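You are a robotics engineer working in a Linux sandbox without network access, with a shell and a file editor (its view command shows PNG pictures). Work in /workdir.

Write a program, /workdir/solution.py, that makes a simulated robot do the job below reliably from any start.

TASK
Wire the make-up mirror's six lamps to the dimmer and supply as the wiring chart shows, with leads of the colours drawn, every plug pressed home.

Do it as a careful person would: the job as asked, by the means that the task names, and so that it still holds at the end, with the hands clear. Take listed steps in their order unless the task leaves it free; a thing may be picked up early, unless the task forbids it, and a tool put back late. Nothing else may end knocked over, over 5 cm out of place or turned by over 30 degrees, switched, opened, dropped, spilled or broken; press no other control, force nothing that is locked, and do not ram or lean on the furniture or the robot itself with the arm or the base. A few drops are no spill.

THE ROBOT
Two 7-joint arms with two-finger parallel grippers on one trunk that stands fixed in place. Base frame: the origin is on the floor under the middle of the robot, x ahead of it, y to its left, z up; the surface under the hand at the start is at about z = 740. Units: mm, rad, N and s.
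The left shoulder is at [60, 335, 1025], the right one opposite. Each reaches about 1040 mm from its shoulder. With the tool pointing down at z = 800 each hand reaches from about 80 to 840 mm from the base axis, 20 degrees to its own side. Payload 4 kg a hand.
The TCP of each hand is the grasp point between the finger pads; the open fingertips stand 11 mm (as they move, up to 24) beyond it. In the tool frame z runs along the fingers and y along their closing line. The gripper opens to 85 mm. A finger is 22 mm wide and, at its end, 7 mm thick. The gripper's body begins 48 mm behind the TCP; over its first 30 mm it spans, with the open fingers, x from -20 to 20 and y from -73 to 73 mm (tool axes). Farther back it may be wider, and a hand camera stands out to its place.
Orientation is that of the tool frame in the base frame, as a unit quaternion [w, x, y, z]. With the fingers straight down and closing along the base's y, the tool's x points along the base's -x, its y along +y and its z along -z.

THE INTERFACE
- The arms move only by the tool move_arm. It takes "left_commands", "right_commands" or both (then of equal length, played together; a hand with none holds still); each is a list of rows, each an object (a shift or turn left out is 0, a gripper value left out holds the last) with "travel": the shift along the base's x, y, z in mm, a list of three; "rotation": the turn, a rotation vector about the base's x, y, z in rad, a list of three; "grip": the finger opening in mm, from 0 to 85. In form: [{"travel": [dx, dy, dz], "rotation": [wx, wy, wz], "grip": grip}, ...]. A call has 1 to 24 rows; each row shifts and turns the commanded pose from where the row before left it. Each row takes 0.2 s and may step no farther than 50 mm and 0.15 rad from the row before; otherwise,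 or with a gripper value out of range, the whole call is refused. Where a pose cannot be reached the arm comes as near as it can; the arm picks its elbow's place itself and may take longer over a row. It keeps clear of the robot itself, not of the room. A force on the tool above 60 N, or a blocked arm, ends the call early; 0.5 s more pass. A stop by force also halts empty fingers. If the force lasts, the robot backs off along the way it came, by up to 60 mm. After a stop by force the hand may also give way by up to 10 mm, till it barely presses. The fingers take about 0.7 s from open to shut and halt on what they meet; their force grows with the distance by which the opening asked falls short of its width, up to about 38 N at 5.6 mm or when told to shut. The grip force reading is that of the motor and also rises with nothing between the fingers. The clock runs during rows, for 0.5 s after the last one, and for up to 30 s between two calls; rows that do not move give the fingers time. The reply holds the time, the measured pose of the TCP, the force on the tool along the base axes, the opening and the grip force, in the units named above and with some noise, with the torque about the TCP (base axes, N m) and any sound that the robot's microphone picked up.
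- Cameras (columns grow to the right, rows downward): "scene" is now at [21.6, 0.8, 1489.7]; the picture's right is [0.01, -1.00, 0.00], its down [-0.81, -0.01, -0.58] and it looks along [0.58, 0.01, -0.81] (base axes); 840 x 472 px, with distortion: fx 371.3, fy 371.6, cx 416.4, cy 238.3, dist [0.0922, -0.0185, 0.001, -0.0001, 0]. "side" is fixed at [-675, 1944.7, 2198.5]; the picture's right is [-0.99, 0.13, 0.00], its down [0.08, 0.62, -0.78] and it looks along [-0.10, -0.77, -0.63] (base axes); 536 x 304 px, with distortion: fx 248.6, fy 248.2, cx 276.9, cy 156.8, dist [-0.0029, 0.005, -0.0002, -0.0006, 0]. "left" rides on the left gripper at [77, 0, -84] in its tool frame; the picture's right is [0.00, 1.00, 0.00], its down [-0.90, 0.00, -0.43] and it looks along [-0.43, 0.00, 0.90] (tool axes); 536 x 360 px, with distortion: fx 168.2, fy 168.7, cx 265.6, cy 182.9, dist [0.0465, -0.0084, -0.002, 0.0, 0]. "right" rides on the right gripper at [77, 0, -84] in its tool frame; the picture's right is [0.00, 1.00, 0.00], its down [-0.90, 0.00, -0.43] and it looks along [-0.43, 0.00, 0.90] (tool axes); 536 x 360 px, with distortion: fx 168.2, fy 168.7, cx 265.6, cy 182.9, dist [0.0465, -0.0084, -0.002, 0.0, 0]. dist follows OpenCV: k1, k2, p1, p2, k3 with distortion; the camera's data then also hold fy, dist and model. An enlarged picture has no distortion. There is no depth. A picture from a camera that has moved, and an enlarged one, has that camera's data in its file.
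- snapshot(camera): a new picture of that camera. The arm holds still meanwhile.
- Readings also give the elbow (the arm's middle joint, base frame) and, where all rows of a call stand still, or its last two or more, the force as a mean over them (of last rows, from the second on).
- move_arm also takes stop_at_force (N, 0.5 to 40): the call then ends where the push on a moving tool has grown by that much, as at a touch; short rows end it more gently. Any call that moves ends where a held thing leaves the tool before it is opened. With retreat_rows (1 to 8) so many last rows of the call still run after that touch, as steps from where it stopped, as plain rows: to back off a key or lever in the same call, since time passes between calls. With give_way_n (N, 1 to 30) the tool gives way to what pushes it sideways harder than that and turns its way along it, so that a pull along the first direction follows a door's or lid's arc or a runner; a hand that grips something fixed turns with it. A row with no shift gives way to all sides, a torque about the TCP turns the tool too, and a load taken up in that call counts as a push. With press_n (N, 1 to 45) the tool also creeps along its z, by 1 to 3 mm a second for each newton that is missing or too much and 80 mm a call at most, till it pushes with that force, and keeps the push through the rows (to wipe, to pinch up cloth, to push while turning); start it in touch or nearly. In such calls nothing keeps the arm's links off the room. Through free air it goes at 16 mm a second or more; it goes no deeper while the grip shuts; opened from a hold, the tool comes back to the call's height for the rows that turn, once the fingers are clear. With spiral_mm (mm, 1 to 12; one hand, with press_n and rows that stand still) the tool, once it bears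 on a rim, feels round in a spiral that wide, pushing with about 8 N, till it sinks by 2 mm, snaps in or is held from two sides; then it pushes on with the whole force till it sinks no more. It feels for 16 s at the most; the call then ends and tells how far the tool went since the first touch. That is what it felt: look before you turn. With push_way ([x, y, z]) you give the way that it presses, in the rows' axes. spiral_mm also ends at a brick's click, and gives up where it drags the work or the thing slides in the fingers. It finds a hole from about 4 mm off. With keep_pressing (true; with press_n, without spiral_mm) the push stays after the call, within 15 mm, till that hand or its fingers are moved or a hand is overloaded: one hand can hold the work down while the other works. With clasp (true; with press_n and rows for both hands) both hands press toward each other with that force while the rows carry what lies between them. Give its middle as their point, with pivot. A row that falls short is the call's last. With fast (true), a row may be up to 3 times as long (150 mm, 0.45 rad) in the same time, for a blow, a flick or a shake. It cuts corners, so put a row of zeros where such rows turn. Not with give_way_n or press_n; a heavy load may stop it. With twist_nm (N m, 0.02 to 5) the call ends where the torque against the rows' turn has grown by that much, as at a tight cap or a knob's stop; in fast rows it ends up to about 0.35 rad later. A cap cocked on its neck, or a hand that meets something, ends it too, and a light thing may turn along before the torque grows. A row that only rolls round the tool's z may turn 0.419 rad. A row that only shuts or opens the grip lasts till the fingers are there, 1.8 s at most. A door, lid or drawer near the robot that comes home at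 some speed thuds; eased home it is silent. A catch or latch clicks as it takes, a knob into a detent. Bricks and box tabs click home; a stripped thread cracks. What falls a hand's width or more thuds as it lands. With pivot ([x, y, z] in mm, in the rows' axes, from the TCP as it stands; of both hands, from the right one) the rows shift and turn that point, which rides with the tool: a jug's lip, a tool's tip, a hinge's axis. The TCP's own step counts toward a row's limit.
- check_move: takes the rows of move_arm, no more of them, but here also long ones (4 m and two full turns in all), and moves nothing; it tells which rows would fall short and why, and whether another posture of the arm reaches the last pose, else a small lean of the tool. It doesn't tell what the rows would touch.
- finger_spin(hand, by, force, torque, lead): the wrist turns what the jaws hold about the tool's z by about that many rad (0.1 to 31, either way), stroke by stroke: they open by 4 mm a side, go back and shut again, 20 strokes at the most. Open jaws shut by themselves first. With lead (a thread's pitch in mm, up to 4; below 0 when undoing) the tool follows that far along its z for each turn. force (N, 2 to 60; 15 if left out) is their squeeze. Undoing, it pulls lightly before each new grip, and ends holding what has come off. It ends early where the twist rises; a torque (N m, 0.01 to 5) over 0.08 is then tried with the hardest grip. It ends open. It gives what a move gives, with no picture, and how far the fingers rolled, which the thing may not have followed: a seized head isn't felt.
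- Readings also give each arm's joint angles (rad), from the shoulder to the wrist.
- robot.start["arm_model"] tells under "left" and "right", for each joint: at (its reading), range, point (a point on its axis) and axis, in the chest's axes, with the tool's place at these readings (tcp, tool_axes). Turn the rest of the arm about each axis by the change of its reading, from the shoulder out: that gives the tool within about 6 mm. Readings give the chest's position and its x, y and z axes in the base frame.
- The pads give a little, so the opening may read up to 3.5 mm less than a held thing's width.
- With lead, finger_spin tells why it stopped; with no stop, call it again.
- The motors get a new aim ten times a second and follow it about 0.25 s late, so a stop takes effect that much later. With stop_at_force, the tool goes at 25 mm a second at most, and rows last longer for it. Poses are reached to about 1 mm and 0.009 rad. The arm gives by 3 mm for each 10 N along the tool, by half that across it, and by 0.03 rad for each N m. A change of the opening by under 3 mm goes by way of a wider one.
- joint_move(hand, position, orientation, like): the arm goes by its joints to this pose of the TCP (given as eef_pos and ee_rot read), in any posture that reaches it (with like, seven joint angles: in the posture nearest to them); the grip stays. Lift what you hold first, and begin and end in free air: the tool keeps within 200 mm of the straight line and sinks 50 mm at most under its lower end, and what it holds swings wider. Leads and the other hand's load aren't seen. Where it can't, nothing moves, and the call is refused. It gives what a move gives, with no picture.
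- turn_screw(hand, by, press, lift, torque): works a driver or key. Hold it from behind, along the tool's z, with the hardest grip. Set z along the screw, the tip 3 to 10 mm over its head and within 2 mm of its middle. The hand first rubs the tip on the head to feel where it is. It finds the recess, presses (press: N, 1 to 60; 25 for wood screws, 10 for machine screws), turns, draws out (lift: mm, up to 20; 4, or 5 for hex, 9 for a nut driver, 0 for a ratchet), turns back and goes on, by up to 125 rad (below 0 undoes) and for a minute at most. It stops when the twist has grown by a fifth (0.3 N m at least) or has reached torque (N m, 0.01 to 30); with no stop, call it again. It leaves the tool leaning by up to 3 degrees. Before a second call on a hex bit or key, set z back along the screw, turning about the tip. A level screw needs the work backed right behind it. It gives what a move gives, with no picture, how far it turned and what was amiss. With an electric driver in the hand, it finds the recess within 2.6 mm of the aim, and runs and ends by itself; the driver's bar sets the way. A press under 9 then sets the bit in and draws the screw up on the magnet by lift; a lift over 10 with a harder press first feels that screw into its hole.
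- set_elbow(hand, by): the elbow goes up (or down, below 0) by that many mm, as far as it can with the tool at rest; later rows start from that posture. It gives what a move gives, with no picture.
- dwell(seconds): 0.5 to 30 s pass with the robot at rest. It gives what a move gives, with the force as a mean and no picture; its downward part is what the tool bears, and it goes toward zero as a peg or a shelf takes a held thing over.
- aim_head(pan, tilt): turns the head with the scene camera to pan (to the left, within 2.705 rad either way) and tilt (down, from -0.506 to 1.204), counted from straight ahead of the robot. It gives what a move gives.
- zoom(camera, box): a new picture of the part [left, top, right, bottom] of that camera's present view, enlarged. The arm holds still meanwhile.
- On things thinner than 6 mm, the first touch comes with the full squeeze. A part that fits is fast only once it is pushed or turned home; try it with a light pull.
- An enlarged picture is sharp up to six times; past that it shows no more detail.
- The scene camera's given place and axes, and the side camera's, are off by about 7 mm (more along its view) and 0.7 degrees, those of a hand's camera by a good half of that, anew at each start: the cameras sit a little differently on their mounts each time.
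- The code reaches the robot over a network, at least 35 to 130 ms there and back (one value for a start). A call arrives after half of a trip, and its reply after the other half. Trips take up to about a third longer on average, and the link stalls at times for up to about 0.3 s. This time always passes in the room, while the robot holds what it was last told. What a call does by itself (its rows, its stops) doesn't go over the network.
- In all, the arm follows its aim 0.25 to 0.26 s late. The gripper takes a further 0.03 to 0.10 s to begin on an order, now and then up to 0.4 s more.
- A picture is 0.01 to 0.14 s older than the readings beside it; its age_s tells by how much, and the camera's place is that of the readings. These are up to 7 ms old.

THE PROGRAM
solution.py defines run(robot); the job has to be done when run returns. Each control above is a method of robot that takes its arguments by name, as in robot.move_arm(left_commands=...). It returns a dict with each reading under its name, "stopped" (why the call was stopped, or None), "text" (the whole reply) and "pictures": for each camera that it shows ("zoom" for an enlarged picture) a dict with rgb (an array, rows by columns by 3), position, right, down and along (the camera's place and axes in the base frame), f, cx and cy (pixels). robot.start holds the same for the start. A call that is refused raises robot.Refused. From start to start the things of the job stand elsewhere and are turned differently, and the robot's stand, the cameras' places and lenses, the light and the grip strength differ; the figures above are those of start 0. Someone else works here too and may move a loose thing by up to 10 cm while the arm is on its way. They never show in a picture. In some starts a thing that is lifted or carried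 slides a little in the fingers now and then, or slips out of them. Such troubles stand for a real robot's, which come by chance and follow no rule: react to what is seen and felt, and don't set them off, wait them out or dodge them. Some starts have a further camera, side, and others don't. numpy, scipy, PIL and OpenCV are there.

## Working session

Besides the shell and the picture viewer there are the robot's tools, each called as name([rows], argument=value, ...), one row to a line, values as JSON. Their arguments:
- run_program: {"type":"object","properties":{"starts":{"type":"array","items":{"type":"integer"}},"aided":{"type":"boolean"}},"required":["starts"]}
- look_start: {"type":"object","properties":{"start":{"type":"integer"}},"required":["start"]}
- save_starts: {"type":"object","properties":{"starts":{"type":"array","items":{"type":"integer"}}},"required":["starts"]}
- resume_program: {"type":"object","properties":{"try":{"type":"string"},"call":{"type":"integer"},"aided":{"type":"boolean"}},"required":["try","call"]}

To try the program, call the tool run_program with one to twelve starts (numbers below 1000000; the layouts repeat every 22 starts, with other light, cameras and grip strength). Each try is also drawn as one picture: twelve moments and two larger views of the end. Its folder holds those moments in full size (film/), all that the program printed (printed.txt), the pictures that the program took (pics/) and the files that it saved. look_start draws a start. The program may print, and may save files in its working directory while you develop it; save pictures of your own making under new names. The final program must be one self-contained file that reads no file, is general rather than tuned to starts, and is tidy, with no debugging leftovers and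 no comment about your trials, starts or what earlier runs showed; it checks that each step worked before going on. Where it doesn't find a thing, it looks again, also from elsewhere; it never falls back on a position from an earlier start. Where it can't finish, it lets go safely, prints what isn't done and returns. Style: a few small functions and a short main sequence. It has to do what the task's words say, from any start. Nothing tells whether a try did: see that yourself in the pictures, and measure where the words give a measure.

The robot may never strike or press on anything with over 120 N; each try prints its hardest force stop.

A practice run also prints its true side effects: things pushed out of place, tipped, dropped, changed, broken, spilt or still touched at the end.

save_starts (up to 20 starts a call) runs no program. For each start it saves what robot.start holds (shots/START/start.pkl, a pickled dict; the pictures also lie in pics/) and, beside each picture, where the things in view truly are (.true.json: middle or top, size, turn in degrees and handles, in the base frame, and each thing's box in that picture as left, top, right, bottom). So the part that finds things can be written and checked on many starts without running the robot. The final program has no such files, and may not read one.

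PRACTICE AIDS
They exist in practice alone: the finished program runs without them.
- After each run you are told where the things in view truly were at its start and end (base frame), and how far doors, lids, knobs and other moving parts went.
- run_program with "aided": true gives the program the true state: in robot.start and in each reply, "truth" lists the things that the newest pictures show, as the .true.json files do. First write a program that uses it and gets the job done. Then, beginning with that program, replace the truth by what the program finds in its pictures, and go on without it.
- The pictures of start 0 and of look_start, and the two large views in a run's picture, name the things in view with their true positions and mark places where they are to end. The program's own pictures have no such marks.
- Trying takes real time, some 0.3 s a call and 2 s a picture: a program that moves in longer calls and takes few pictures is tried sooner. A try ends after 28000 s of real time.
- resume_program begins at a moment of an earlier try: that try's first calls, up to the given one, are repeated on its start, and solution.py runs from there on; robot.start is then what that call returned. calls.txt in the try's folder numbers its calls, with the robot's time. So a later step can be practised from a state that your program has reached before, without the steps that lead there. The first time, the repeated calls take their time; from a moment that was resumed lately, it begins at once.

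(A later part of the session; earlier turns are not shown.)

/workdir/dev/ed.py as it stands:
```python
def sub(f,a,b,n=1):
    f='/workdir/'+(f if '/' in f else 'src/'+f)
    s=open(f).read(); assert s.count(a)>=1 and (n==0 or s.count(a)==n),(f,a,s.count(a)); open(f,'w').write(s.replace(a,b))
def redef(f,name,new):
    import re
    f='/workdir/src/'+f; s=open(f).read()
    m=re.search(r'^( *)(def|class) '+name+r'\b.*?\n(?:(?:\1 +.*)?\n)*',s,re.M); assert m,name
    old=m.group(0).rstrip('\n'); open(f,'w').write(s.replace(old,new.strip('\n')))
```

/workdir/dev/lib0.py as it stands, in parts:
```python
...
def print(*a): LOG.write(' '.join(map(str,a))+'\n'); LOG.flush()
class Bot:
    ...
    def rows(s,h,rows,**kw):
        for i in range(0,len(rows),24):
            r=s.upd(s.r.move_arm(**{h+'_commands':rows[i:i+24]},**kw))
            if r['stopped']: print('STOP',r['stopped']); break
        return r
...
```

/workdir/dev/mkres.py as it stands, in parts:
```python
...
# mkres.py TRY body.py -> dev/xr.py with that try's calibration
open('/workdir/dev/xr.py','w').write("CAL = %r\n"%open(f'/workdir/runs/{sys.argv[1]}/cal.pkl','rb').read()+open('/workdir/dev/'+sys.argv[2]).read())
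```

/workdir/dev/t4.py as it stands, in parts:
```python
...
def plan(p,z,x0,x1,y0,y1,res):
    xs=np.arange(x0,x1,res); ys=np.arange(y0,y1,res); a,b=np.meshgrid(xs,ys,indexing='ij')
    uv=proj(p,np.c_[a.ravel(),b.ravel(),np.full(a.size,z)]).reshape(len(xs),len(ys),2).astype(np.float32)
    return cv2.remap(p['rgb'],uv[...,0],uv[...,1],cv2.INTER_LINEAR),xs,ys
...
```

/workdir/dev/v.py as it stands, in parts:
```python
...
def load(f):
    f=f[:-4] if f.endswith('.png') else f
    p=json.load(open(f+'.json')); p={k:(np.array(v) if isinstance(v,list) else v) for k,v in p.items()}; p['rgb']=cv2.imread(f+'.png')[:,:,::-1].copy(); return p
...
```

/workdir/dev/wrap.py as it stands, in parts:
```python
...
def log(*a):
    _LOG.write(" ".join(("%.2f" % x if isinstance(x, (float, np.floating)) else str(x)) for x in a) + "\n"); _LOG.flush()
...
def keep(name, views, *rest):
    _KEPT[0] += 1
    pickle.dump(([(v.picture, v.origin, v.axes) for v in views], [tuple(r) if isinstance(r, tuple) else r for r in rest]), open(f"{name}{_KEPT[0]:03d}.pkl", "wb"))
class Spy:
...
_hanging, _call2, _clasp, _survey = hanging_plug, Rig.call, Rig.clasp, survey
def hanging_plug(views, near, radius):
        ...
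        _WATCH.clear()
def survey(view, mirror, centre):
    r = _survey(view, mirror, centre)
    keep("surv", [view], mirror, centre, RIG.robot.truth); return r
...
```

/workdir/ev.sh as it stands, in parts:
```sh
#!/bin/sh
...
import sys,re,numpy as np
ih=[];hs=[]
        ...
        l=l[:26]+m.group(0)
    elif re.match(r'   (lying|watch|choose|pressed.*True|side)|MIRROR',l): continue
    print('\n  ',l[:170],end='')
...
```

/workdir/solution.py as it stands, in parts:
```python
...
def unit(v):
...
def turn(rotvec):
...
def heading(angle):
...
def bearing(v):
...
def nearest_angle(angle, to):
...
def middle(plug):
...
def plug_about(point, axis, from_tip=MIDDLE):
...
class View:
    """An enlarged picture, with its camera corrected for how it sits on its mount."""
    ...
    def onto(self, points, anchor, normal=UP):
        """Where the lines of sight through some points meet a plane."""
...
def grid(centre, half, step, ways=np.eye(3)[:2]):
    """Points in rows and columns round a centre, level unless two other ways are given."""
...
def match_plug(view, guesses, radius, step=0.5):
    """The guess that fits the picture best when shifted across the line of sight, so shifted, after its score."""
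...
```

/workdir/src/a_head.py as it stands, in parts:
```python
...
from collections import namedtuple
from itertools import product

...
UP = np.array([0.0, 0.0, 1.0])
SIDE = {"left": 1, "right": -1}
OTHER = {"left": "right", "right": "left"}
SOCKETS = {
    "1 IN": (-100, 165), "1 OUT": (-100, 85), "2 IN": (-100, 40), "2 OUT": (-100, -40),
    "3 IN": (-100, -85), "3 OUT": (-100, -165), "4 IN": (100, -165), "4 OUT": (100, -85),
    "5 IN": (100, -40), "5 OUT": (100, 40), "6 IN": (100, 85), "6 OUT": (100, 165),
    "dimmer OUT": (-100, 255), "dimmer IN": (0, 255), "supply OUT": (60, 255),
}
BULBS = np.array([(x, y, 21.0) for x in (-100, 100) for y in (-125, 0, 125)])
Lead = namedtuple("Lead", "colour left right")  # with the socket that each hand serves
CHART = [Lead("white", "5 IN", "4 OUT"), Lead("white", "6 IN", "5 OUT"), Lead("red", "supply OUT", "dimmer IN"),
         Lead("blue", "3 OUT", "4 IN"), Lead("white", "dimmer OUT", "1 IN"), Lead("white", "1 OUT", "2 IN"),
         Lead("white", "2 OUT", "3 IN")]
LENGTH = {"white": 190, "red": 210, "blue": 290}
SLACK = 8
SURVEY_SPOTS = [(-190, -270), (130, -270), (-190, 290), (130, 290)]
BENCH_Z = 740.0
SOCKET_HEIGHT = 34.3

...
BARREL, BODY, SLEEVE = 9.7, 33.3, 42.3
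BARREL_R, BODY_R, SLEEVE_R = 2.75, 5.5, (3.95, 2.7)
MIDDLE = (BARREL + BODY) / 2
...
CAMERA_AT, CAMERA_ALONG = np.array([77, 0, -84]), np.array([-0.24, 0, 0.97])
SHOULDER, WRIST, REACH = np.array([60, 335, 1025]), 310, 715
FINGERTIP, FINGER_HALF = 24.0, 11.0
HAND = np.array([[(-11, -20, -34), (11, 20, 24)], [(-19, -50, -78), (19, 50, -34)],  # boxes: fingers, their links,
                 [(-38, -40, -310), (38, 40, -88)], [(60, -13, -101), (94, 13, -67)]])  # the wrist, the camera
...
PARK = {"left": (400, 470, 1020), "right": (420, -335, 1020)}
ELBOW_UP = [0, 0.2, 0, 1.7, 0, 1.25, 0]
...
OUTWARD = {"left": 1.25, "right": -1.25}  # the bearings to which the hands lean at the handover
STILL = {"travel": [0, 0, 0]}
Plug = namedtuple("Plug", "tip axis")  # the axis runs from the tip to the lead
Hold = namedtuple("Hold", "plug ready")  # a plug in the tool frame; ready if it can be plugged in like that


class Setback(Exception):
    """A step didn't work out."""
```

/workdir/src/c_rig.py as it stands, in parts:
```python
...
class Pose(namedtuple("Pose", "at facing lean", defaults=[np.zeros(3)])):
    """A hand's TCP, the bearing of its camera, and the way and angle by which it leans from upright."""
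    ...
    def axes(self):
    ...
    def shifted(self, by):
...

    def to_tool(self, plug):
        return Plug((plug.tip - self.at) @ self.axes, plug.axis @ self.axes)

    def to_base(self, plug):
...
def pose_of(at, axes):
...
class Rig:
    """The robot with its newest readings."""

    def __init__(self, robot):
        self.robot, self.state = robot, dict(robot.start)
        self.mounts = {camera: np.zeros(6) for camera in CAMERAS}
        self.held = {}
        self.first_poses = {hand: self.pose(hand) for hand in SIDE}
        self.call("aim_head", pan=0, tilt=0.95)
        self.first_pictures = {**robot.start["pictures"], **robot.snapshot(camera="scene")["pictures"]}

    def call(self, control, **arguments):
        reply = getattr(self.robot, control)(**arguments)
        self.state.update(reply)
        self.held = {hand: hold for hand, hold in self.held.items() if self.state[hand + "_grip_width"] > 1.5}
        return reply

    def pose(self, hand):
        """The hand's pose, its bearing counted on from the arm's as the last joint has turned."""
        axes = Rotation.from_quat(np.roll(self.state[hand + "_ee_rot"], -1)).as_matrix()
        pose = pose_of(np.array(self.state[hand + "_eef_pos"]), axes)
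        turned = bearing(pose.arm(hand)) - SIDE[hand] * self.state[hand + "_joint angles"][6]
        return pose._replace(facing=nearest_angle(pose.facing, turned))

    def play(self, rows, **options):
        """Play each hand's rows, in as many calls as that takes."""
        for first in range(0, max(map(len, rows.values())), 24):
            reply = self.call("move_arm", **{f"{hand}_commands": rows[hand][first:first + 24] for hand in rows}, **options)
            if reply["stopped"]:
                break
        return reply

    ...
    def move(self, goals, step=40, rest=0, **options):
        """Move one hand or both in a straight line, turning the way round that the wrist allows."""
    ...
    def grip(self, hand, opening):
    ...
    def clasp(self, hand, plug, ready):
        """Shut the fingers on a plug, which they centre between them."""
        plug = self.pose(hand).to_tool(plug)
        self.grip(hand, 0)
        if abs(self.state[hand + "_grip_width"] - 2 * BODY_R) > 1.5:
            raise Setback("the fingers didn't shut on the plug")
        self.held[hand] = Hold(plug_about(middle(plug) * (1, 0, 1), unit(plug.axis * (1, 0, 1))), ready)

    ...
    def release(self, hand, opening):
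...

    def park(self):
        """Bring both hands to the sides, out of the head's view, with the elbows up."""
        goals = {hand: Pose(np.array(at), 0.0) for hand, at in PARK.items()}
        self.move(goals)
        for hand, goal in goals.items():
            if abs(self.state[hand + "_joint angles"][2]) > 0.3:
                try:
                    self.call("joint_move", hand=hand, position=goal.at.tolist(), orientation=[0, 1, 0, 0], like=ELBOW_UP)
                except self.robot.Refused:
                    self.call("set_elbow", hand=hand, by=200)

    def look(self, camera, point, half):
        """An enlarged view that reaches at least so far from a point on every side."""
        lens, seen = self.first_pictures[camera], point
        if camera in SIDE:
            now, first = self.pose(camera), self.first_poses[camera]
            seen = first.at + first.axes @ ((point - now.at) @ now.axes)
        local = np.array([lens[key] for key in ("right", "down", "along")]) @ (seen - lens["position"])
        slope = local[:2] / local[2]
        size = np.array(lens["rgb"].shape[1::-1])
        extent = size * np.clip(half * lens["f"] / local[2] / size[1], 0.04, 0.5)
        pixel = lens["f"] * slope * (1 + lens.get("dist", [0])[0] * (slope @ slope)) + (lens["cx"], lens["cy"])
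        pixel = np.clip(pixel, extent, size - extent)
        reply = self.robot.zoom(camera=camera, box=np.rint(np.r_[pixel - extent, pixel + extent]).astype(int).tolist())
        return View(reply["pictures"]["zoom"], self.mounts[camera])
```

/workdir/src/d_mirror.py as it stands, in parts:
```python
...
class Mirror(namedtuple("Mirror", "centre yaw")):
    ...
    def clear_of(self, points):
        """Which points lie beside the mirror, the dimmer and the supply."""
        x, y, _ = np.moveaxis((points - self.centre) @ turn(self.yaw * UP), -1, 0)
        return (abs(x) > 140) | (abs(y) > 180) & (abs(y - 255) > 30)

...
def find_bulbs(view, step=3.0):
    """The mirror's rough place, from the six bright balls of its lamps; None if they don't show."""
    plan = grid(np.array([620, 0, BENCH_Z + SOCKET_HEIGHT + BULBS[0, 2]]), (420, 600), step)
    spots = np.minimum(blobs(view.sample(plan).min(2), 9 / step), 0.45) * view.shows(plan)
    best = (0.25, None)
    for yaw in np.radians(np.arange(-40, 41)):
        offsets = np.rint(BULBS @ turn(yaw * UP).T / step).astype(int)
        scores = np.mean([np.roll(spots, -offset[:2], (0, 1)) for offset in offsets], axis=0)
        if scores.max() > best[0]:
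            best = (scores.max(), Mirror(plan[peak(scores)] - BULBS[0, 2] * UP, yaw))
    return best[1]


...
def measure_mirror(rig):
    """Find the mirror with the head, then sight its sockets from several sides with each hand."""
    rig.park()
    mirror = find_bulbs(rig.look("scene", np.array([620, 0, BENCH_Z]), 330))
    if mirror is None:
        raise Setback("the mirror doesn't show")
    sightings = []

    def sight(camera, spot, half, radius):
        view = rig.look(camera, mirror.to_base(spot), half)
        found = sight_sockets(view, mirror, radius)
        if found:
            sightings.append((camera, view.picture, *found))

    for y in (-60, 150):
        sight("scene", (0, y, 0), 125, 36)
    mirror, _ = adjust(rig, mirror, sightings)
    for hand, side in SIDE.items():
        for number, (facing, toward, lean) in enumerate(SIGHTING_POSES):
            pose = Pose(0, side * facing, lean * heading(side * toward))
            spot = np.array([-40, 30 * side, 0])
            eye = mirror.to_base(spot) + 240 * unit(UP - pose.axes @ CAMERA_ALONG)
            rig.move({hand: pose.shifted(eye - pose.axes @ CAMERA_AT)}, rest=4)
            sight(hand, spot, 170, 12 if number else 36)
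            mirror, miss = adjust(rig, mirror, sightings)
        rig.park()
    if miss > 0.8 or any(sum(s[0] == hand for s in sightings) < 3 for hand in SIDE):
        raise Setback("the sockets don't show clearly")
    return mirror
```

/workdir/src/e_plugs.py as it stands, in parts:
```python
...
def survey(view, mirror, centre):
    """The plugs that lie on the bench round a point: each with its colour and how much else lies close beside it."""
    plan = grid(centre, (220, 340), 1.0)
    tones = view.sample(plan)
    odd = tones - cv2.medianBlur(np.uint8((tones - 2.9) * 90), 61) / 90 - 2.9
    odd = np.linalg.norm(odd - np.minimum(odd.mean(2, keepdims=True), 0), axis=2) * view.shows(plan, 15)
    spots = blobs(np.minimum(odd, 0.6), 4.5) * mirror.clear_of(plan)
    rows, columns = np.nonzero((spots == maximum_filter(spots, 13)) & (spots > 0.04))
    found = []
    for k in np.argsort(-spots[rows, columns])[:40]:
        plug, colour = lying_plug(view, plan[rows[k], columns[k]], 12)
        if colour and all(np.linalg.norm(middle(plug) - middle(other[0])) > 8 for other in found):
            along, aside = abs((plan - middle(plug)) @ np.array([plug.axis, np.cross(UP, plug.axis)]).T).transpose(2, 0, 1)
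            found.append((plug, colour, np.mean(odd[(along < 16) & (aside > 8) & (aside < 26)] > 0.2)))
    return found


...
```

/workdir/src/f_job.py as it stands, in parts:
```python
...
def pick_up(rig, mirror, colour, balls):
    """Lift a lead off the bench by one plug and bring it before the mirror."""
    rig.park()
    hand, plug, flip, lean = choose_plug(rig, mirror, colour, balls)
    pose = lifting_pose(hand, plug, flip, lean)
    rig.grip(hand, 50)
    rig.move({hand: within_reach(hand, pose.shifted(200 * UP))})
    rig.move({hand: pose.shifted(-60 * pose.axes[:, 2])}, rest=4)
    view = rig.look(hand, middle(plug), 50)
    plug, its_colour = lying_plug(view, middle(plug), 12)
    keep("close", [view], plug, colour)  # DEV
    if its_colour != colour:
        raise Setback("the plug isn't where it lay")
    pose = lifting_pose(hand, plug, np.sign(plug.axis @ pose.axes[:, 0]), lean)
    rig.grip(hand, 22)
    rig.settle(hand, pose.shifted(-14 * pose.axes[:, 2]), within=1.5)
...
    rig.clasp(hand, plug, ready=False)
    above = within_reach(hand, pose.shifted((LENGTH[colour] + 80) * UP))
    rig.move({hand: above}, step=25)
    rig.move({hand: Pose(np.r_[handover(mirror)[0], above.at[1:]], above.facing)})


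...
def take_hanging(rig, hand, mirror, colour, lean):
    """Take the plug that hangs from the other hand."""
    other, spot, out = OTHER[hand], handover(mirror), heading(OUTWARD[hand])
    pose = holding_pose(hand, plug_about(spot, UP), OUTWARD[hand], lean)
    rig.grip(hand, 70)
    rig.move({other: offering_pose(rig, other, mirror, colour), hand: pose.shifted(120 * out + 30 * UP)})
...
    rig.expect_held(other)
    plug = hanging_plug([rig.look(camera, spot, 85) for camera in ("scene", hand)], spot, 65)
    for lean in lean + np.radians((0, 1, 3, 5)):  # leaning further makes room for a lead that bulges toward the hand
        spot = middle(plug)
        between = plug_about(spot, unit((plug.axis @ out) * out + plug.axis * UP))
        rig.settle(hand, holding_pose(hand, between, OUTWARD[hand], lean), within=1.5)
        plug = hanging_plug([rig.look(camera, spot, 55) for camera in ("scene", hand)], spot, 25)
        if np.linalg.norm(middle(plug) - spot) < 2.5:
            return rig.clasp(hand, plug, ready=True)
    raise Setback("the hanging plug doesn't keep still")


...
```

```bash
cd /workdir && cp -r src src_v1 && python3 - <<'E'
import sys; sys.path.insert(0,'/workdir/dev')
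from ed import *
sub('a_head.py','''CHART = [Lead("white", "5 IN", "4 OUT"), Lead("white", "6 IN", "5 OUT"), Lead("red", "supply OUT", "dimmer IN"),
         Lead("blue", "3 OUT", "4 IN"), Lead("white", "dimmer OUT", "1 IN"), Lead("white", "1 OUT", "2 IN"),
         Lead("white", "2 OUT", "3 IN")]''','''CHART = [Lead("white", "5 IN", "4 OUT"), Lead("white", "6 IN", "5 OUT"), Lead("blue", "3 OUT", "4 IN"),
         Lead("red", "supply OUT", "dimmer IN"), Lead("white", "dimmer OUT", "1 IN"), Lead("white", "1 OUT", "2 IN"),
         Lead("white", "2 OUT", "3 IN")]  # the far ones first''')
sub('a_head.py','''CORNER = (18.0, 0.5)  # the fingertips' low corner, above a held plug's tip and beside its axis
''','''FREE_END = 18.0  # how much of a plug stands out below the fingers that press it in
''')
sub('a_head.py','SHOULDER, WRIST, REACH = np.array([60, 335, 1025]), 310, 715','SHOULDER, WRIST, REACH = np.array([60, 335, 1025]), 310, (270, 715)')
sub('a_head.py','''

class Setback''','''Target = namedtuple("Target", "name at facing lean")  # a socket, and how a hand gets at it


class Setback''')
sub('a_head.py','''like that
Target''','''like that
Target''')
sub('c_rig.py','''    def to_tool(self, plug):''','''    def backed(self, by):
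        return self.shifted(-by * self.axes[:, 2])

    def raised(self, hand, height):
        """The pose at another height, drawn toward the shoulder as far as the arm's reach asks."""
        pose = self.shifted((height - self.at[2]) * UP)
        arm = pose.arm(hand)
        excess = np.hypot(*arm[:2]) - np.sqrt(REACH[1] ** 2 - arm[2] ** 2)
        return pose.shifted(-max(excess, 0) * heading(bearing(arm)))

    def to_tool(self, plug):''')
sub('c_rig.py','''    """The robot with its newest readings."""''','''    """The robot with its newest readings, what its hands hold and which sockets it has filled."""''')
sub('c_rig.py','''        self.held = {}
''','''        self.held = {}
        self.filled = {}  # for each socket with a plug in it, whether that is known to be home
''')
redef('c_rig.py','call','''
    def call(self, control, **arguments):
        try:
            reply = getattr(self.robot, control)(**arguments)
        except self.robot.Refused as refusal:
            raise Setback(f"{control} was refused: {refusal}") from refusal
        self.state.update(reply)
        self.held = {hand: Hold(hold.plug, hold.ready and abs(self.opening(hand) - 2 * BODY_R) < 2.5)
                     for hand, hold in self.held.items() if self.opening(hand) > 1.5}
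        return reply

    def opening(self, hand):
        return self.state[hand + "_grip_width"]
''')
sub('c_rig.py','abs(self.state[hand + "_grip_width"] - 2 * BODY_R) > 1.5','abs(self.opening(hand) - 2 * BODY_R) > 1.5')
sub('c_rig.py','''        for first in range(0, max(map(len, rows.values())), 24):''','''        reply = {"stopped": None}
        for first in range(0, max(map(len, rows.values()), default=0), 24):''')
redef('c_rig.py','settle','''
    def settle(self, hand, goal):
        """Move to a pose and take up what error is left."""
        for _ in range(3):
            self.move({hand: goal}, step=15, rest=2)
            if np.linalg.norm(self.pose(hand).at - goal.at) < 1.3:
                break
''')
redef('c_rig.py','expect_held','''
    def plug_in_hand(self, hand):
        if hand not in self.held:
            raise Setback(f"the plug slipped out of the {hand} hand")
        return self.held[hand].plug
''')
redef('c_rig.py','park','''
    def park(self):
        """Bring the empty hands to the sides, out of the head's view, with the elbows up."""
        goals = {hand: Pose(np.array(at), 0.0) for hand, at in PARK.items() if hand not in self.held}
        self.move(goals)
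        for hand, goal in goals.items():
            if abs(self.state[hand + "_joint angles"][2]) > 0.3:
                try:
                    self.call("joint_move", hand=hand, position=goal.at.tolist(), orientation=[0, 1, 0, 0], like=ELBOW_UP)
                except Setback:
                    self.call("set_elbow", hand=hand, by=200)
''')
sub('c_rig.py','''        return View(reply["pictures"]["zoom"], self.mounts[camera])
''','''        return View(reply["pictures"]["zoom"], self.mounts[camera])

    def overlook(self, spot, half, by_hand):
        """A view of a spot on the bench: from the head, or from the nearer hand held over it."""
        if not by_hand:
            return self.look("scene", spot, half)
        hand = "left" if spot[1] > 0 else "right"
        self.move({hand: Pose(spot - (30, 0, 0), 0.0).raised(hand, BENCH_Z + 260)}, rest=4)
        view = self.look(hand, spot, half)
        self.park()
        return view
''')
sub('d_mirror.py','''    mirror = find_bulbs(rig.look("scene", np.array([620, 0, BENCH_Z]), 330))
''','''    mirror = find_bulbs(rig.overlook(BENCH, 330, by_hand=False)) or find_bulbs(rig.overlook(BENCH, 330, by_hand=True))
''')
sub('d_mirror.py','grid(np.array([620, 0, BENCH_Z + SOCKET_HEIGHT + BULBS[0, 2]]), (420, 600), step)','grid(BENCH + (SOCKET_HEIGHT + BULBS[0, 2]) * UP, (420, 600), step)')
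sub('a_head.py','BENCH_Z = 740.0','BENCH = np.array([620.0, 0.0, 740.0])  # about the middle of what the head sees of it')
sub('c_rig.py','BENCH_Z + 260','spot[2] + 260')
sub('d_mirror.py','''            rig.move({hand: pose.shifted(eye - pose.axes @ CAMERA_AT)}, rest=4)''','''            pose = pose.shifted(eye - pose.axes @ CAMERA_AT)
            rig.move({hand: pose.raised(hand, pose.at[2])}, rest=4)''')
sub('d_mirror.py','(abs(x) > 140) | (abs(y) > 180) & (abs(y - 255) > 30)','(abs(x) > 145) | (abs(y) > 205) & (abs(y - 255) > 30)')
E
cat >> src/e_plugs.py <<'E'


def looks_home(view, socket):
    """Whether a plug stands in a socket with its barrel all the way in."""
    seated = Plug(socket - BARREL * UP, UP)
    score, plug = match_plug(view, [seated], 4, 0.25)
    proud = view.onto(middle(plug), socket, (socket - view.origin) * (1, 1, 0))[2] - middle(seated)[2]
    log("   home", score, proud)  # DEV
    return score > 0.33 and proud < 1.8
E
cat > src/f_plan.py <<'E'


# ---------------------------------------------------------------- planning

def obstacles(mirror, wired):
    """Balls that stand for the bulbs, the chart and the leads plugged in: rows of x, y, z, radius and hardness."""
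    chart = grid(np.array([225, 0, 105]), (290, 150), 15, np.array([[0, 1, 0], [0.33, 0, 0.94]])).reshape(-1, 3)
    parts = [(mirror.to_base(BULBS), 18, 1), (mirror.to_base(chart), 10, 1)]
    for lead in wired:
        one, two = ends = mirror.sockets((lead.left, lead.right)) + (SLEEVE - BARREL) * UP
        height = np.sqrt(LENGTH[lead.colour] ** 2 - 1.3 * np.sum((one - two) ** 2)) / 2
        arch = [one + (two - one) * (1 - np.cos(a)) / 2 + height * np.sin(a) * UP for a in np.linspace(0, np.pi, 25)]
        parts += [(ends, 10, 1), (arch, 15, 0.15)]
    return np.array([(*point, radius, hardness) for points, radius, hardness in parts for point in points])


def awkwardness(hand, pose, balls):
    """How near a pose comes to an obstacle, to the ends of the arm's reach or to the end of the wrist's turn."""
    local = (balls[:, None, :3] - pose.at) @ pose.axes
    gaps = np.linalg.norm(local - np.clip(local, HAND[:, 0], HAND[:, 1]), axis=2) - balls[:, 3:4]
    crowding = (np.maximum(6 - gaps, 0) * balls[:, 4:]).max(0).sum()
    reach = np.linalg.norm(pose.arm(hand))
    roll = abs(nearest_angle(pose.facing - bearing(pose.arm(hand)), 0))
    return crowding + abs(reach - np.clip(reach, *REACH)) + 60 * max(roll - 2.6, 0)


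def lifting_pose(hand, plug, flip, lean):
    """The fingertips on the bench on both sides of a lying plug, the hand leaning toward its shoulder."""
    pose = Pose(middle(plug), bearing(flip * plug.axis))
    pose = pose._replace(lean=-lean * heading(bearing(pose.arm(hand))))
    lowest = abs(pose.axes[2]) @ (FINGER_HALF, 17, 0)
    return pose.backed(FINGERTIP + max(lowest - 2, 1) - BODY_R)


def choose_plug(rig, mirror, colour, balls, tried):
    """The lying plug of a colour that is easiest to take: the hand for it, the plug, and the hand's flip and lean."""
    for by_hand in (False, True):
        options = []
        for centre in mirror.to_base([(*spot, BODY_R - SOCKET_HEIGHT) for spot in SURVEY_SPOTS]):
            for plug, clutter in survey(rig.overlook(centre, 190, by_hand), mirror, centre, colour):
                doubt = 100 * clutter + 25 * sum(np.linalg.norm(middle(plug) - spot) < 15 for spot in tried)
                for hand, flip, lean in product(SIDE, (1, -1), np.radians((-12, -6, 0, 4, 8, 12, 16, 22))):
                    pose = lifting_pose(hand, plug, flip, lean)
                    cost = awkwardness(hand, pose, balls) + 40 * abs(lean) + np.linalg.norm(pose.arm(hand)) / 100 - flip
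                    options.append((cost + doubt, hand, plug, flip, lean))
        if options:
            log("   choose", *min(options, key=lambda option: option[0]))  # DEV
            return min(options, key=lambda option: option[0])[1:]
    raise Impasse(f"no {colour} plug shows")


def handover(mirror):
    """Where a plug hangs to be taken: over the bare bench, straight before the robot."""
    return np.array([mirror.centre[0] - 250, 0, mirror.centre[2] + 85])


def holding_pose(plug, facing, lean):
    """The pose in which a hand holds a plug tip down, leaning to its camera's side, or from it if below 0."""
    out = unit(np.cross(np.cross(plug.axis, heading(facing)), plug.axis))
    x, z = np.cos(lean) * out - np.sin(lean) * plug.axis, -np.sin(lean) * out - np.cos(lean) * plug.axis
    at = plug.tip + FREE_END * plug.axis - np.sign(lean) * FINGER_HALF * x - FINGERTIP * z
    return pose_of(at, np.c_[x, np.cross(z, x), z])


def upright_at(rig, hand, tip, facing):
    """The pose that stands the held plug upright with its tip at a point."""
    plug = rig.plug_in_hand(hand)
    pose = Pose(np.zeros(3), facing, np.arcsin(-plug.axis[0]) * heading(facing))
    return pose.shifted(tip - pose.to_base(plug).tip)


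def offering_pose(rig, hand, mirror, colour):
    """The pose in which the free end of a hand's lead hangs at the handover, on the other hand's side."""
    plug = rig.plug_in_hand(hand)
    aside = 60 + 12 * plug.axis[2]
    drop = LENGTH[colour] - 7 + 40 * plug.axis[2] + middle(plug)[2]
    return Pose(handover(mirror) + (0, aside * SIDE[hand], drop), -SIDE[hand] * np.sign(plug.axis[0]) * np.pi / 2)


def plan_socket(hand, mirror, name, balls):
    """Find the bearing and the lean with which a hand gets at a socket best."""
    def cost(target):
        pose = holding_pose(Plug(target.at - BARREL * UP, UP), target.facing, target.lean)
        return awkwardness(hand, pose, balls) + 4 * abs(target.facing - SIDE[hand] * np.pi / 2) + 4 * target.lean

    ways = product(SIDE[hand] * np.radians(range(60, 151, 5)), np.radians((39, 44, 49)))
    return min((Target(name, mirror.sockets([name])[0], *way) for way in ways), key=cost)
E
rm src/f_job.py; cat > src/g_steps.py <<'E'


# --------------------------------------------------------------- the steps

def draw_clear(rig, mirror):
    """Draw the empty hands off along their fingers, then up over the leads."""
    low = [hand for hand in SIDE if hand not in rig.held and rig.pose(hand).at[2] < mirror.centre[2] + OVER_LEADS]
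    for hand in low:
        if rig.opening(hand) < 20:
            rig.grip(hand, 24)
    rig.move({hand: rig.pose(hand).backed(45) for hand in low}, step=15)
    rig.move({hand: rig.pose(hand).raised(hand, mirror.centre[2] + OVER_LEADS + 50) for hand in low})


def bring_forward(rig, mirror, colour):
    """Lift the held lead till it is clear of all else, and bring it before the mirror."""
    height = mirror.centre[2] + OVER_LEADS + 30 + LENGTH[colour] * (len(rig.held) == 1)
    above = {hand: rig.pose(hand).raised(hand, height) for hand in rig.held}
    rig.move(above, step=25)
    rig.move({hand: pose.shifted((handover(mirror)[0] - pose.at[0], 0, 0)) for hand, pose in above.items()}, step=30)


def pick_up(rig, mirror, colour, balls, tried):
    """Lift a lead off the bench by one plug."""
    rig.park()
    hand, plug, flip, lean = choose_plug(rig, mirror, colour, balls, tried)
    tried.append(middle(plug))
    pose = lifting_pose(hand, plug, flip, lean)
    rig.grip(hand, 50)
    rig.move({hand: pose.backed(60).raised(hand, mirror.centre[2] + OVER_LEADS + 60)})
    rig.move({hand: pose.backed(60)}, rest=4)
    plug, its_colour = lying_plug(rig.look(hand, middle(plug), 50), middle(plug), 12)
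    if its_colour != colour:
        raise Setback("the plug isn't where it lay")
    pose = lifting_pose(hand, plug, np.sign(plug.axis @ pose.axes[:, 0]), lean)
    rig.grip(hand, 22)
    rig.settle(hand, pose.backed(14))
    rig.move({hand: pose}, step=4, rest=1, stop_at_force=12)
    rig.clasp(hand, plug, ready=False)
    bring_forward(rig, mirror, colour)


def take_hanging(rig, hand, mirror, colour, lean):
    """Take the plug that hangs from the other hand."""
    other, spot, out = OTHER[hand], handover(mirror), heading(OUTWARD[hand])
    pose = holding_pose(plug_about(spot, UP), OUTWARD[hand], lean)
    rig.grip(hand, 70)
    rig.move({other: offering_pose(rig, other, mirror, colour), hand: pose.shifted(120 * out + 30 * UP)})
    rig.move({hand: pose.shifted(55 * out)}, rest=10)
    plug = hanging_plug([rig.look(camera, spot, 85) for camera in ("scene", hand)], spot, 65)
    for further in np.radians((0, 1, 3, 5)):  # leaning further makes room for a lead that bulges toward the hand
        spot = middle(plug)
        between = plug_about(spot, unit((plug.axis @ out) * out + plug.axis * UP))
        rig.settle(hand, holding_pose(between, OUTWARD[hand], lean + further))
        plug = hanging_plug([rig.look(camera, spot, 55) for camera in ("scene", hand)], spot, 25)
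        if np.linalg.norm(middle(plug) - spot) < 2.5:
            rig.clasp(hand, plug, ready=True)
            return
    raise Setback("the hanging plug doesn't keep still")


def let_hang(rig, hand, mirror, colour):
    """Let one hand's plug go. A lead keeps its bends, so one fresh from the bench is first drawn out straight."""
    other, out = OTHER[hand], np.array([0, SIDE[hand], 0])
    high, facing = offering_pose(rig, other, mirror, colour), offering_pose(rig, hand, mirror, colour).facing
    if abs(rig.plug_in_hand(hand).axis[2]) > 0.5:
        rig.move({other: high, hand: upright_at(rig, hand, handover(mirror) - MIDDLE * UP, facing)}, step=20)
    else:
        high = high.shifted((50 - LENGTH[colour] / 2) * out)
        pose = Pose(np.zeros(3), facing, 0.5 * out)
        far, own = high.to_base(rig.plug_in_hand(other)), pose.to_base(rig.plug_in_hand(hand))
        pose = pose.shifted(far.tip + SLEEVE * far.axis - own.tip - (SLEEVE + LENGTH[colour] - SLACK) * own.axis)
        rig.move({other: high.shifted(25 * out - 50 * UP), hand: pose.shifted(110 * UP - 10 * out)}, step=20)
        rig.move({other: high, hand: pose.shifted(15 * own.axis)}, step=20)
        rig.move({hand: pose}, step=4, stop_at_force=3)
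    if other in rig.held:
        rig.release(hand, 70)
        rig.move({hand: rig.pose(hand).shifted(40 * out + 20 * UP)})


def take_standing(rig, hand, target):
    """Take hold of the plug that stands in a socket."""
    plug = Plug(target.at - BARREL * UP, UP)
    pose = holding_pose(plug, target.facing, target.lean)
    rig.grip(hand, 22)
    rig.move({hand: pose.backed(45).raised(hand, target.at[2] + OVER_LEADS + 50)})
    rig.move({hand: pose.backed(45)})
    rig.settle(hand, pose)
    del rig.filled[target.name]
    rig.clasp(hand, plug, ready=False)
    rig.filled[target.name] = False


def press_home(rig, hand, target):
    """Feel the held plug into its socket, press till it snaps, and let it go."""
    for spiral in (5, 10):
        rig.settle(hand, upright_at(rig, hand, target.at + 4 * UP, target.facing))
        reply = rig.play({hand: [STILL] * 4}, press_n=18, spiral_mm=spiral, push_way=[0, 0, -1])
        snapped, sunk = "snap" in reply["text"], -reply.get(f"the {hand} tool went since the first touch", UP)[2]
        log("   pressed", rig.pose(hand).to_base(rig.held[hand].plug).tip - target.at if hand in rig.held else None, sunk, snapped)  # DEV
        if snapped or sunk > 4.5:
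            rig.filled[target.name] = snapped
            rig.release(hand, 24)
            return
        rig.move({hand: rig.pose(hand).shifted(20 * UP)}, step=10)
    rig.held[hand] = Hold(rig.plug_in_hand(hand), ready=False)
    raise Setback(f"the plug didn't go into {target.name}")


def plug_in(rig, mirror, targets):
    """Carry both plugs over their sockets and press them home."""
    def over(places, aside, rise):
        return {hand: upright_at(rig, hand, place + (0, aside * SIDE[hand], rise), targets[hand].facing)
                for hand, place in zip(SIDE, places)}

    sockets = [targets[hand].at for hand in SIDE]
    rig.move(over([handover(mirror)] * 2, 50, 40), step=20)
    rig.move({hand: pose.raised(hand, pose.at[2]) for hand, pose in over(sockets, 12, OVER_LEADS).items()})
    rig.move(over(sockets, 6, 30), step=25)
    if sum(hold.ready for hold in rig.held.values()) < 2:
        raise Setback("a plug slid on the way")
    for hand in SIDE:
        press_home(rig, hand, targets[hand])
    draw_clear(rig, mirror)


def press_again(rig, hand, mirror, target):
    """Press a plug that is in its socket but may not be home."""
    rig.park()
    take_standing(rig, hand, target)
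    rig.play({hand: [STILL] * 8}, press_n=22, push_way=[0, 0, -1])
    rig.filled[target.name] = hand in rig.held
    rig.release(hand, 24)
    draw_clear(rig, mirror)


def pull_out(rig, hand, mirror, colour, target):
    """Unplug a lead whose other end has to be taken anew. The arm pulls best leaning toward its shoulder."""
    if rig.held:
        rig.move({OTHER[hand]: rig.pose(OTHER[hand]).shifted((0, -35 * SIDE[hand], 30))}, step=15)
    take_standing(rig, hand, target._replace(facing=bearing(Pose(target.at, 0.0).arm(hand)), lean=-0.55))
    goal = rig.pose(hand).shifted(20 * UP)
    rig.move({hand: goal}, step=2, rest=2, stop_at_force=30)
    if rig.pose(hand).at[2] < goal.at[2] - 6 or hand not in rig.held:
        rig.release(hand, 24)
        raise Setback(f"the plug doesn't come out of {target.name}")
    del rig.filled[target.name]
    bring_forward(rig, mirror, colour)


def put_down(rig, mirror):
    """Lay what the hands hold on the bare bench before the mirror."""
    rig.park()
    goals = {}
    for hand, hold in rig.held.items():
        plug = rig.pose(hand).to_base(hold.plug)
        spot = mirror.to_base((-230, 50 + 55 * SIDE[hand], BODY_R + 6 + MIDDLE * abs(plug.axis[2]) - SOCKET_HEIGHT))
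        goals[hand] = rig.pose(hand).shifted(spot - middle(plug))
    rig.move(goals, step=25)
E
cat > src/z_main.py <<'E'


# ----------------------------------------------------------------- the job

def is_wired(rig, lead):
    return all(rig.filled.get(name) for name in (lead.left, lead.right))


def ends_in(rig, lead):
    """The hands whose sockets hold a plug of this lead."""
    return [hand for hand in SIDE if getattr(lead, hand) in rig.filled]


def next_step(rig, mirror, lead, tried):
    """Do what comes next for a lead, going by what the hands hold and what is plugged in."""
    balls = obstacles(mirror, [other for other in CHART if other != lead and ends_in(rig, other)])
    targets = {hand: plan_socket(hand, mirror, getattr(lead, hand), balls) for hand in SIDE}
    inside = sorted(ends_in(rig, lead), key=lambda hand: rig.filled[targets[hand].name])
    empty = [hand for hand in SIDE if hand not in rig.held]
    unready = [hand for hand in rig.held if not rig.held[hand].ready]
    if len(inside) == 2:
        press_again(rig, inside[0], mirror, targets[inside[0]])
    elif inside:
        pull_out(rig, inside[0], mirror, lead.colour, targets[inside[0]])
    elif not rig.held:
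        pick_up(rig, mirror, lead.colour, balls, tried)
    elif empty:
        take_hanging(rig, empty[0], mirror, lead.colour, targets[empty[0]].lean)
    elif unready:
        let_hang(rig, unready[0], mirror, lead.colour)
    else:
        plug_in(rig, mirror, targets)


def recover(rig, mirror, lead, let_go):
    """After a setback, get the hands and a free lead away from the mirror; lay the lead down if told to let go."""
    draw_clear(rig, mirror)
    if not ends_in(rig, lead):
        if any(rig.pose(hand).at[0] > handover(mirror)[0] + 50 for hand in rig.held):
            bring_forward(rig, mirror, lead.colour)
        if let_go:
            put_down(rig, mirror)
    if let_go:
        for hand in list(rig.held):
            rig.release(hand, 40)
        draw_clear(rig, mirror)


def wire(rig, mirror, lead):
    """Work on a lead till both its plugs are home. After several setbacks it is laid down, to be begun afresh."""
    setbacks, tried = 0, []
    log("LEAD", lead) if not is_wired(rig, lead) else 0  # DEV
    while not is_wired(rig, lead) and setbacks < 2 * PATIENCE:
        try:
            next_step(rig, mirror, lead, tried)
        except Setback as setback:
            print(f"{lead.left} to {lead.right}: {setback}")
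            log("SETBACK", setback)  # DEV
            setbacks += PATIENCE if isinstance(setback, Impasse) else 1
            for _ in range(3):
                with suppress(Setback):
                    recover(rig, mirror, lead, let_go=setbacks % PATIENCE == 0)
                    break


def inspect(rig, mirror):
    """Look at every plug, and note those that don't seem to be home."""
    rig.park()
    for name, socket in zip(SOCKETS, mirror.sockets()):
        if rig.filled.get(name):
            rig.filled[name] = looks_home(rig.look("scene", socket, 70), socket)


def find_mirror(rig):
    try:
        return measure_mirror(rig)
    except Setback:
        return measure_mirror(rig)


def run(robot):
    rig = Rig(robot)
    try:
        mirror = find_mirror(rig)
        for _ in range(3):
            inspect(rig, mirror)
            for lead in CHART:
                wire(rig, mirror, lead)
        rig.park()
    except Setback as setback:
        print(f"Can't go on: {setback}")
    undone = [f"{lead.colour} lead from {lead.left} to {lead.right}" for lead in CHART if not is_wired(rig, lead)]
    print("Not done: " + ", ".join(undone) if undone else "All seven leads are plugged in.")
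E
python3 - <<'E'
import sys; sys.path.insert(0,'/workdir/dev')
from ed import *
sub('a_head.py','SLACK = 8\n','SLACK = 8\nOVER_LEADS = 120  # above the sockets\nPATIENCE = 4  # setbacks after which a lead is laid down\n')
sub('a_head.py','from itertools','from contextlib import suppress\nfrom itertools')
sub('a_head.py','''    """A step didn't work out."""
''','''    """A step didn't work out."""


class Impasse(Setback):
    """A setback that trying again at once will hardly mend."""
''')
sub('e_plugs.py','def survey(view, mirror, centre):','def survey(view, mirror, centre, colour):')
sub('e_plugs.py','"""The plugs that lie on the bench round a point: each with its colour and how much else lies close beside it."""','"""The plugs of a colour that lie on the bench round a point, each with how much else lies close beside it."""')
sub('e_plugs.py','''        plug, colour = lying_plug(view, plan[rows[k], columns[k]], 12)
        if colour and all''','''        plug, its_colour = lying_plug(view, plan[rows[k], columns[k]], 12)
        if its_colour == colour and all''')
sub('e_plugs.py','found.append((plug, colour, ','found.append((plug, ')
sub('dev/wrap.py','''def survey(view, mirror, centre):
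    r = _survey(view, mirror, centre)''','''def survey(view, mirror, centre, colour):
    r = _survey(view, mirror, centre, colour)''')
E
cat > dev/x2.py <<'E'
_run, _measure, _lying, _home = run, measure_mirror, lying_plug, looks_home
def lying_plug(view, centre, radius):
    r = _lying(view, centre, radius)
    if view.origin[2] < 960: keep("close", [view], r[0], r[1])
    return r
def measure_mirror(rig):
    mirror = _measure(rig)
    pickle.dump((tuple(mirror), rig.mounts), open("cal.pkl", "wb"))
    log("MIRROR", mirror.centre, mirror.yaw*100, *[(v*np.repeat((1,100),3)) for v in rig.mounts.values()])
    global MIRROR; MIRROR = mirror
    return mirror
def run(robot):
    try: _run(Spy(robot))
    except Exception:
        log(traceback.format_exc()); print("crash"); return
    keep("end", [RIG.look("scene", MIRROR.to_base((0,40,30)), 170)], MIRROR)
E
cat > mk.sh <<'E'
#!/bin/sh
# mk.sh [experiment ...]: without an argument builds the clean program
cd /workdir
if [ -n "$1" ]; then (cat src/[a-z]_*.py dev/wrap.py; for x in "$@"; do cat dev/$x.py; done) > solution.py
else cat src/[a-z]_*.py | grep -v '# DEV$' > solution.py; fi
python3 -m py_compile solution.py && wc -l solution.py
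python3 -m pyflakes solution.py 2>/dev/null | grep -v redefinition
E
sed -i 's/(lying|watch|choose|pressed.\*True|side)/(lying|watch|choose|pressed.*True|side|home 0.[4-9]. (-|0))/' ev.sh
./mk.sh x2; sed -n 48,64p src/a_head.py; python3 -c "
import pickle; s=pickle.load(open('/workdir/shots/0/start.pkl','rb')); print(list(s))"
```

```text
1002 solution.py
CAMERA_AT, CAMERA_ALONG = np.array([77, 0, -84]), np.array([-0.24, 0, 0.97])
SHOULDER, WRIST, REACH = np.array([60, 335, 1025]), 310, (270, 715)
FINGERTIP, FINGER_HALF = 24.0, 11.0
HAND = np.array([[(-11, -20, -34), (11, 20, 24)], [(-19, -50, -78), (19, 50, -34)],  # boxes: fingers, their links,
                 [(-38, -40, -310), (38, 40, -88)], [(60, -13, -101), (94, 13, -67)]])  # the wrist, the camera
FREE_END = 18.0  # how much of a plug stands out below the fingers that press it in
PARK = {"left": (400, 470, 1020), "right": (420, -335, 1020)}
ELBOW_UP = [0, 0.2, 0, 1.7, 0, 1.25, 0]
SIGHTING_POSES = np.radians([(-90, 90, 25), (-10, 180, 20), (10, 0, 0), (90, 110, 25), (90, 90, -5)])
OUTWARD = {"left": 1.25, "right": -1.25}  # the bearings to which the hands lean at the handover
STILL = {"travel": [0, 0, 0]}

Plug = namedtuple("Plug", "tip axis")  # the axis runs from the tip to the lead
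Hold = namedtuple("Hold", "plug ready")  # a plug in the tool frame; ready if it can be plugged in like that
Target = namedtuple("Target", "name at facing lean")  # a socket, and how a hand gets at it


['stopped', 'text', 'time', 'left_eef_pos', 'left_ee_rot', 'left_contact_force', 'left_wrist_torque', 'left_grip_width', 'left_grip_force', 'left_joint angles', 'left_elbow', 'right_eef_pos', 'right_ee_rot', 'right_contact_force', 'right_wrist_torque', 'right_grip_width', 'right_grip_force', 'right_joint angles', 'right_elbow', 'chest position', 'chest axes', 'head pan, tilt', 'pictures', 'arm_model']
```

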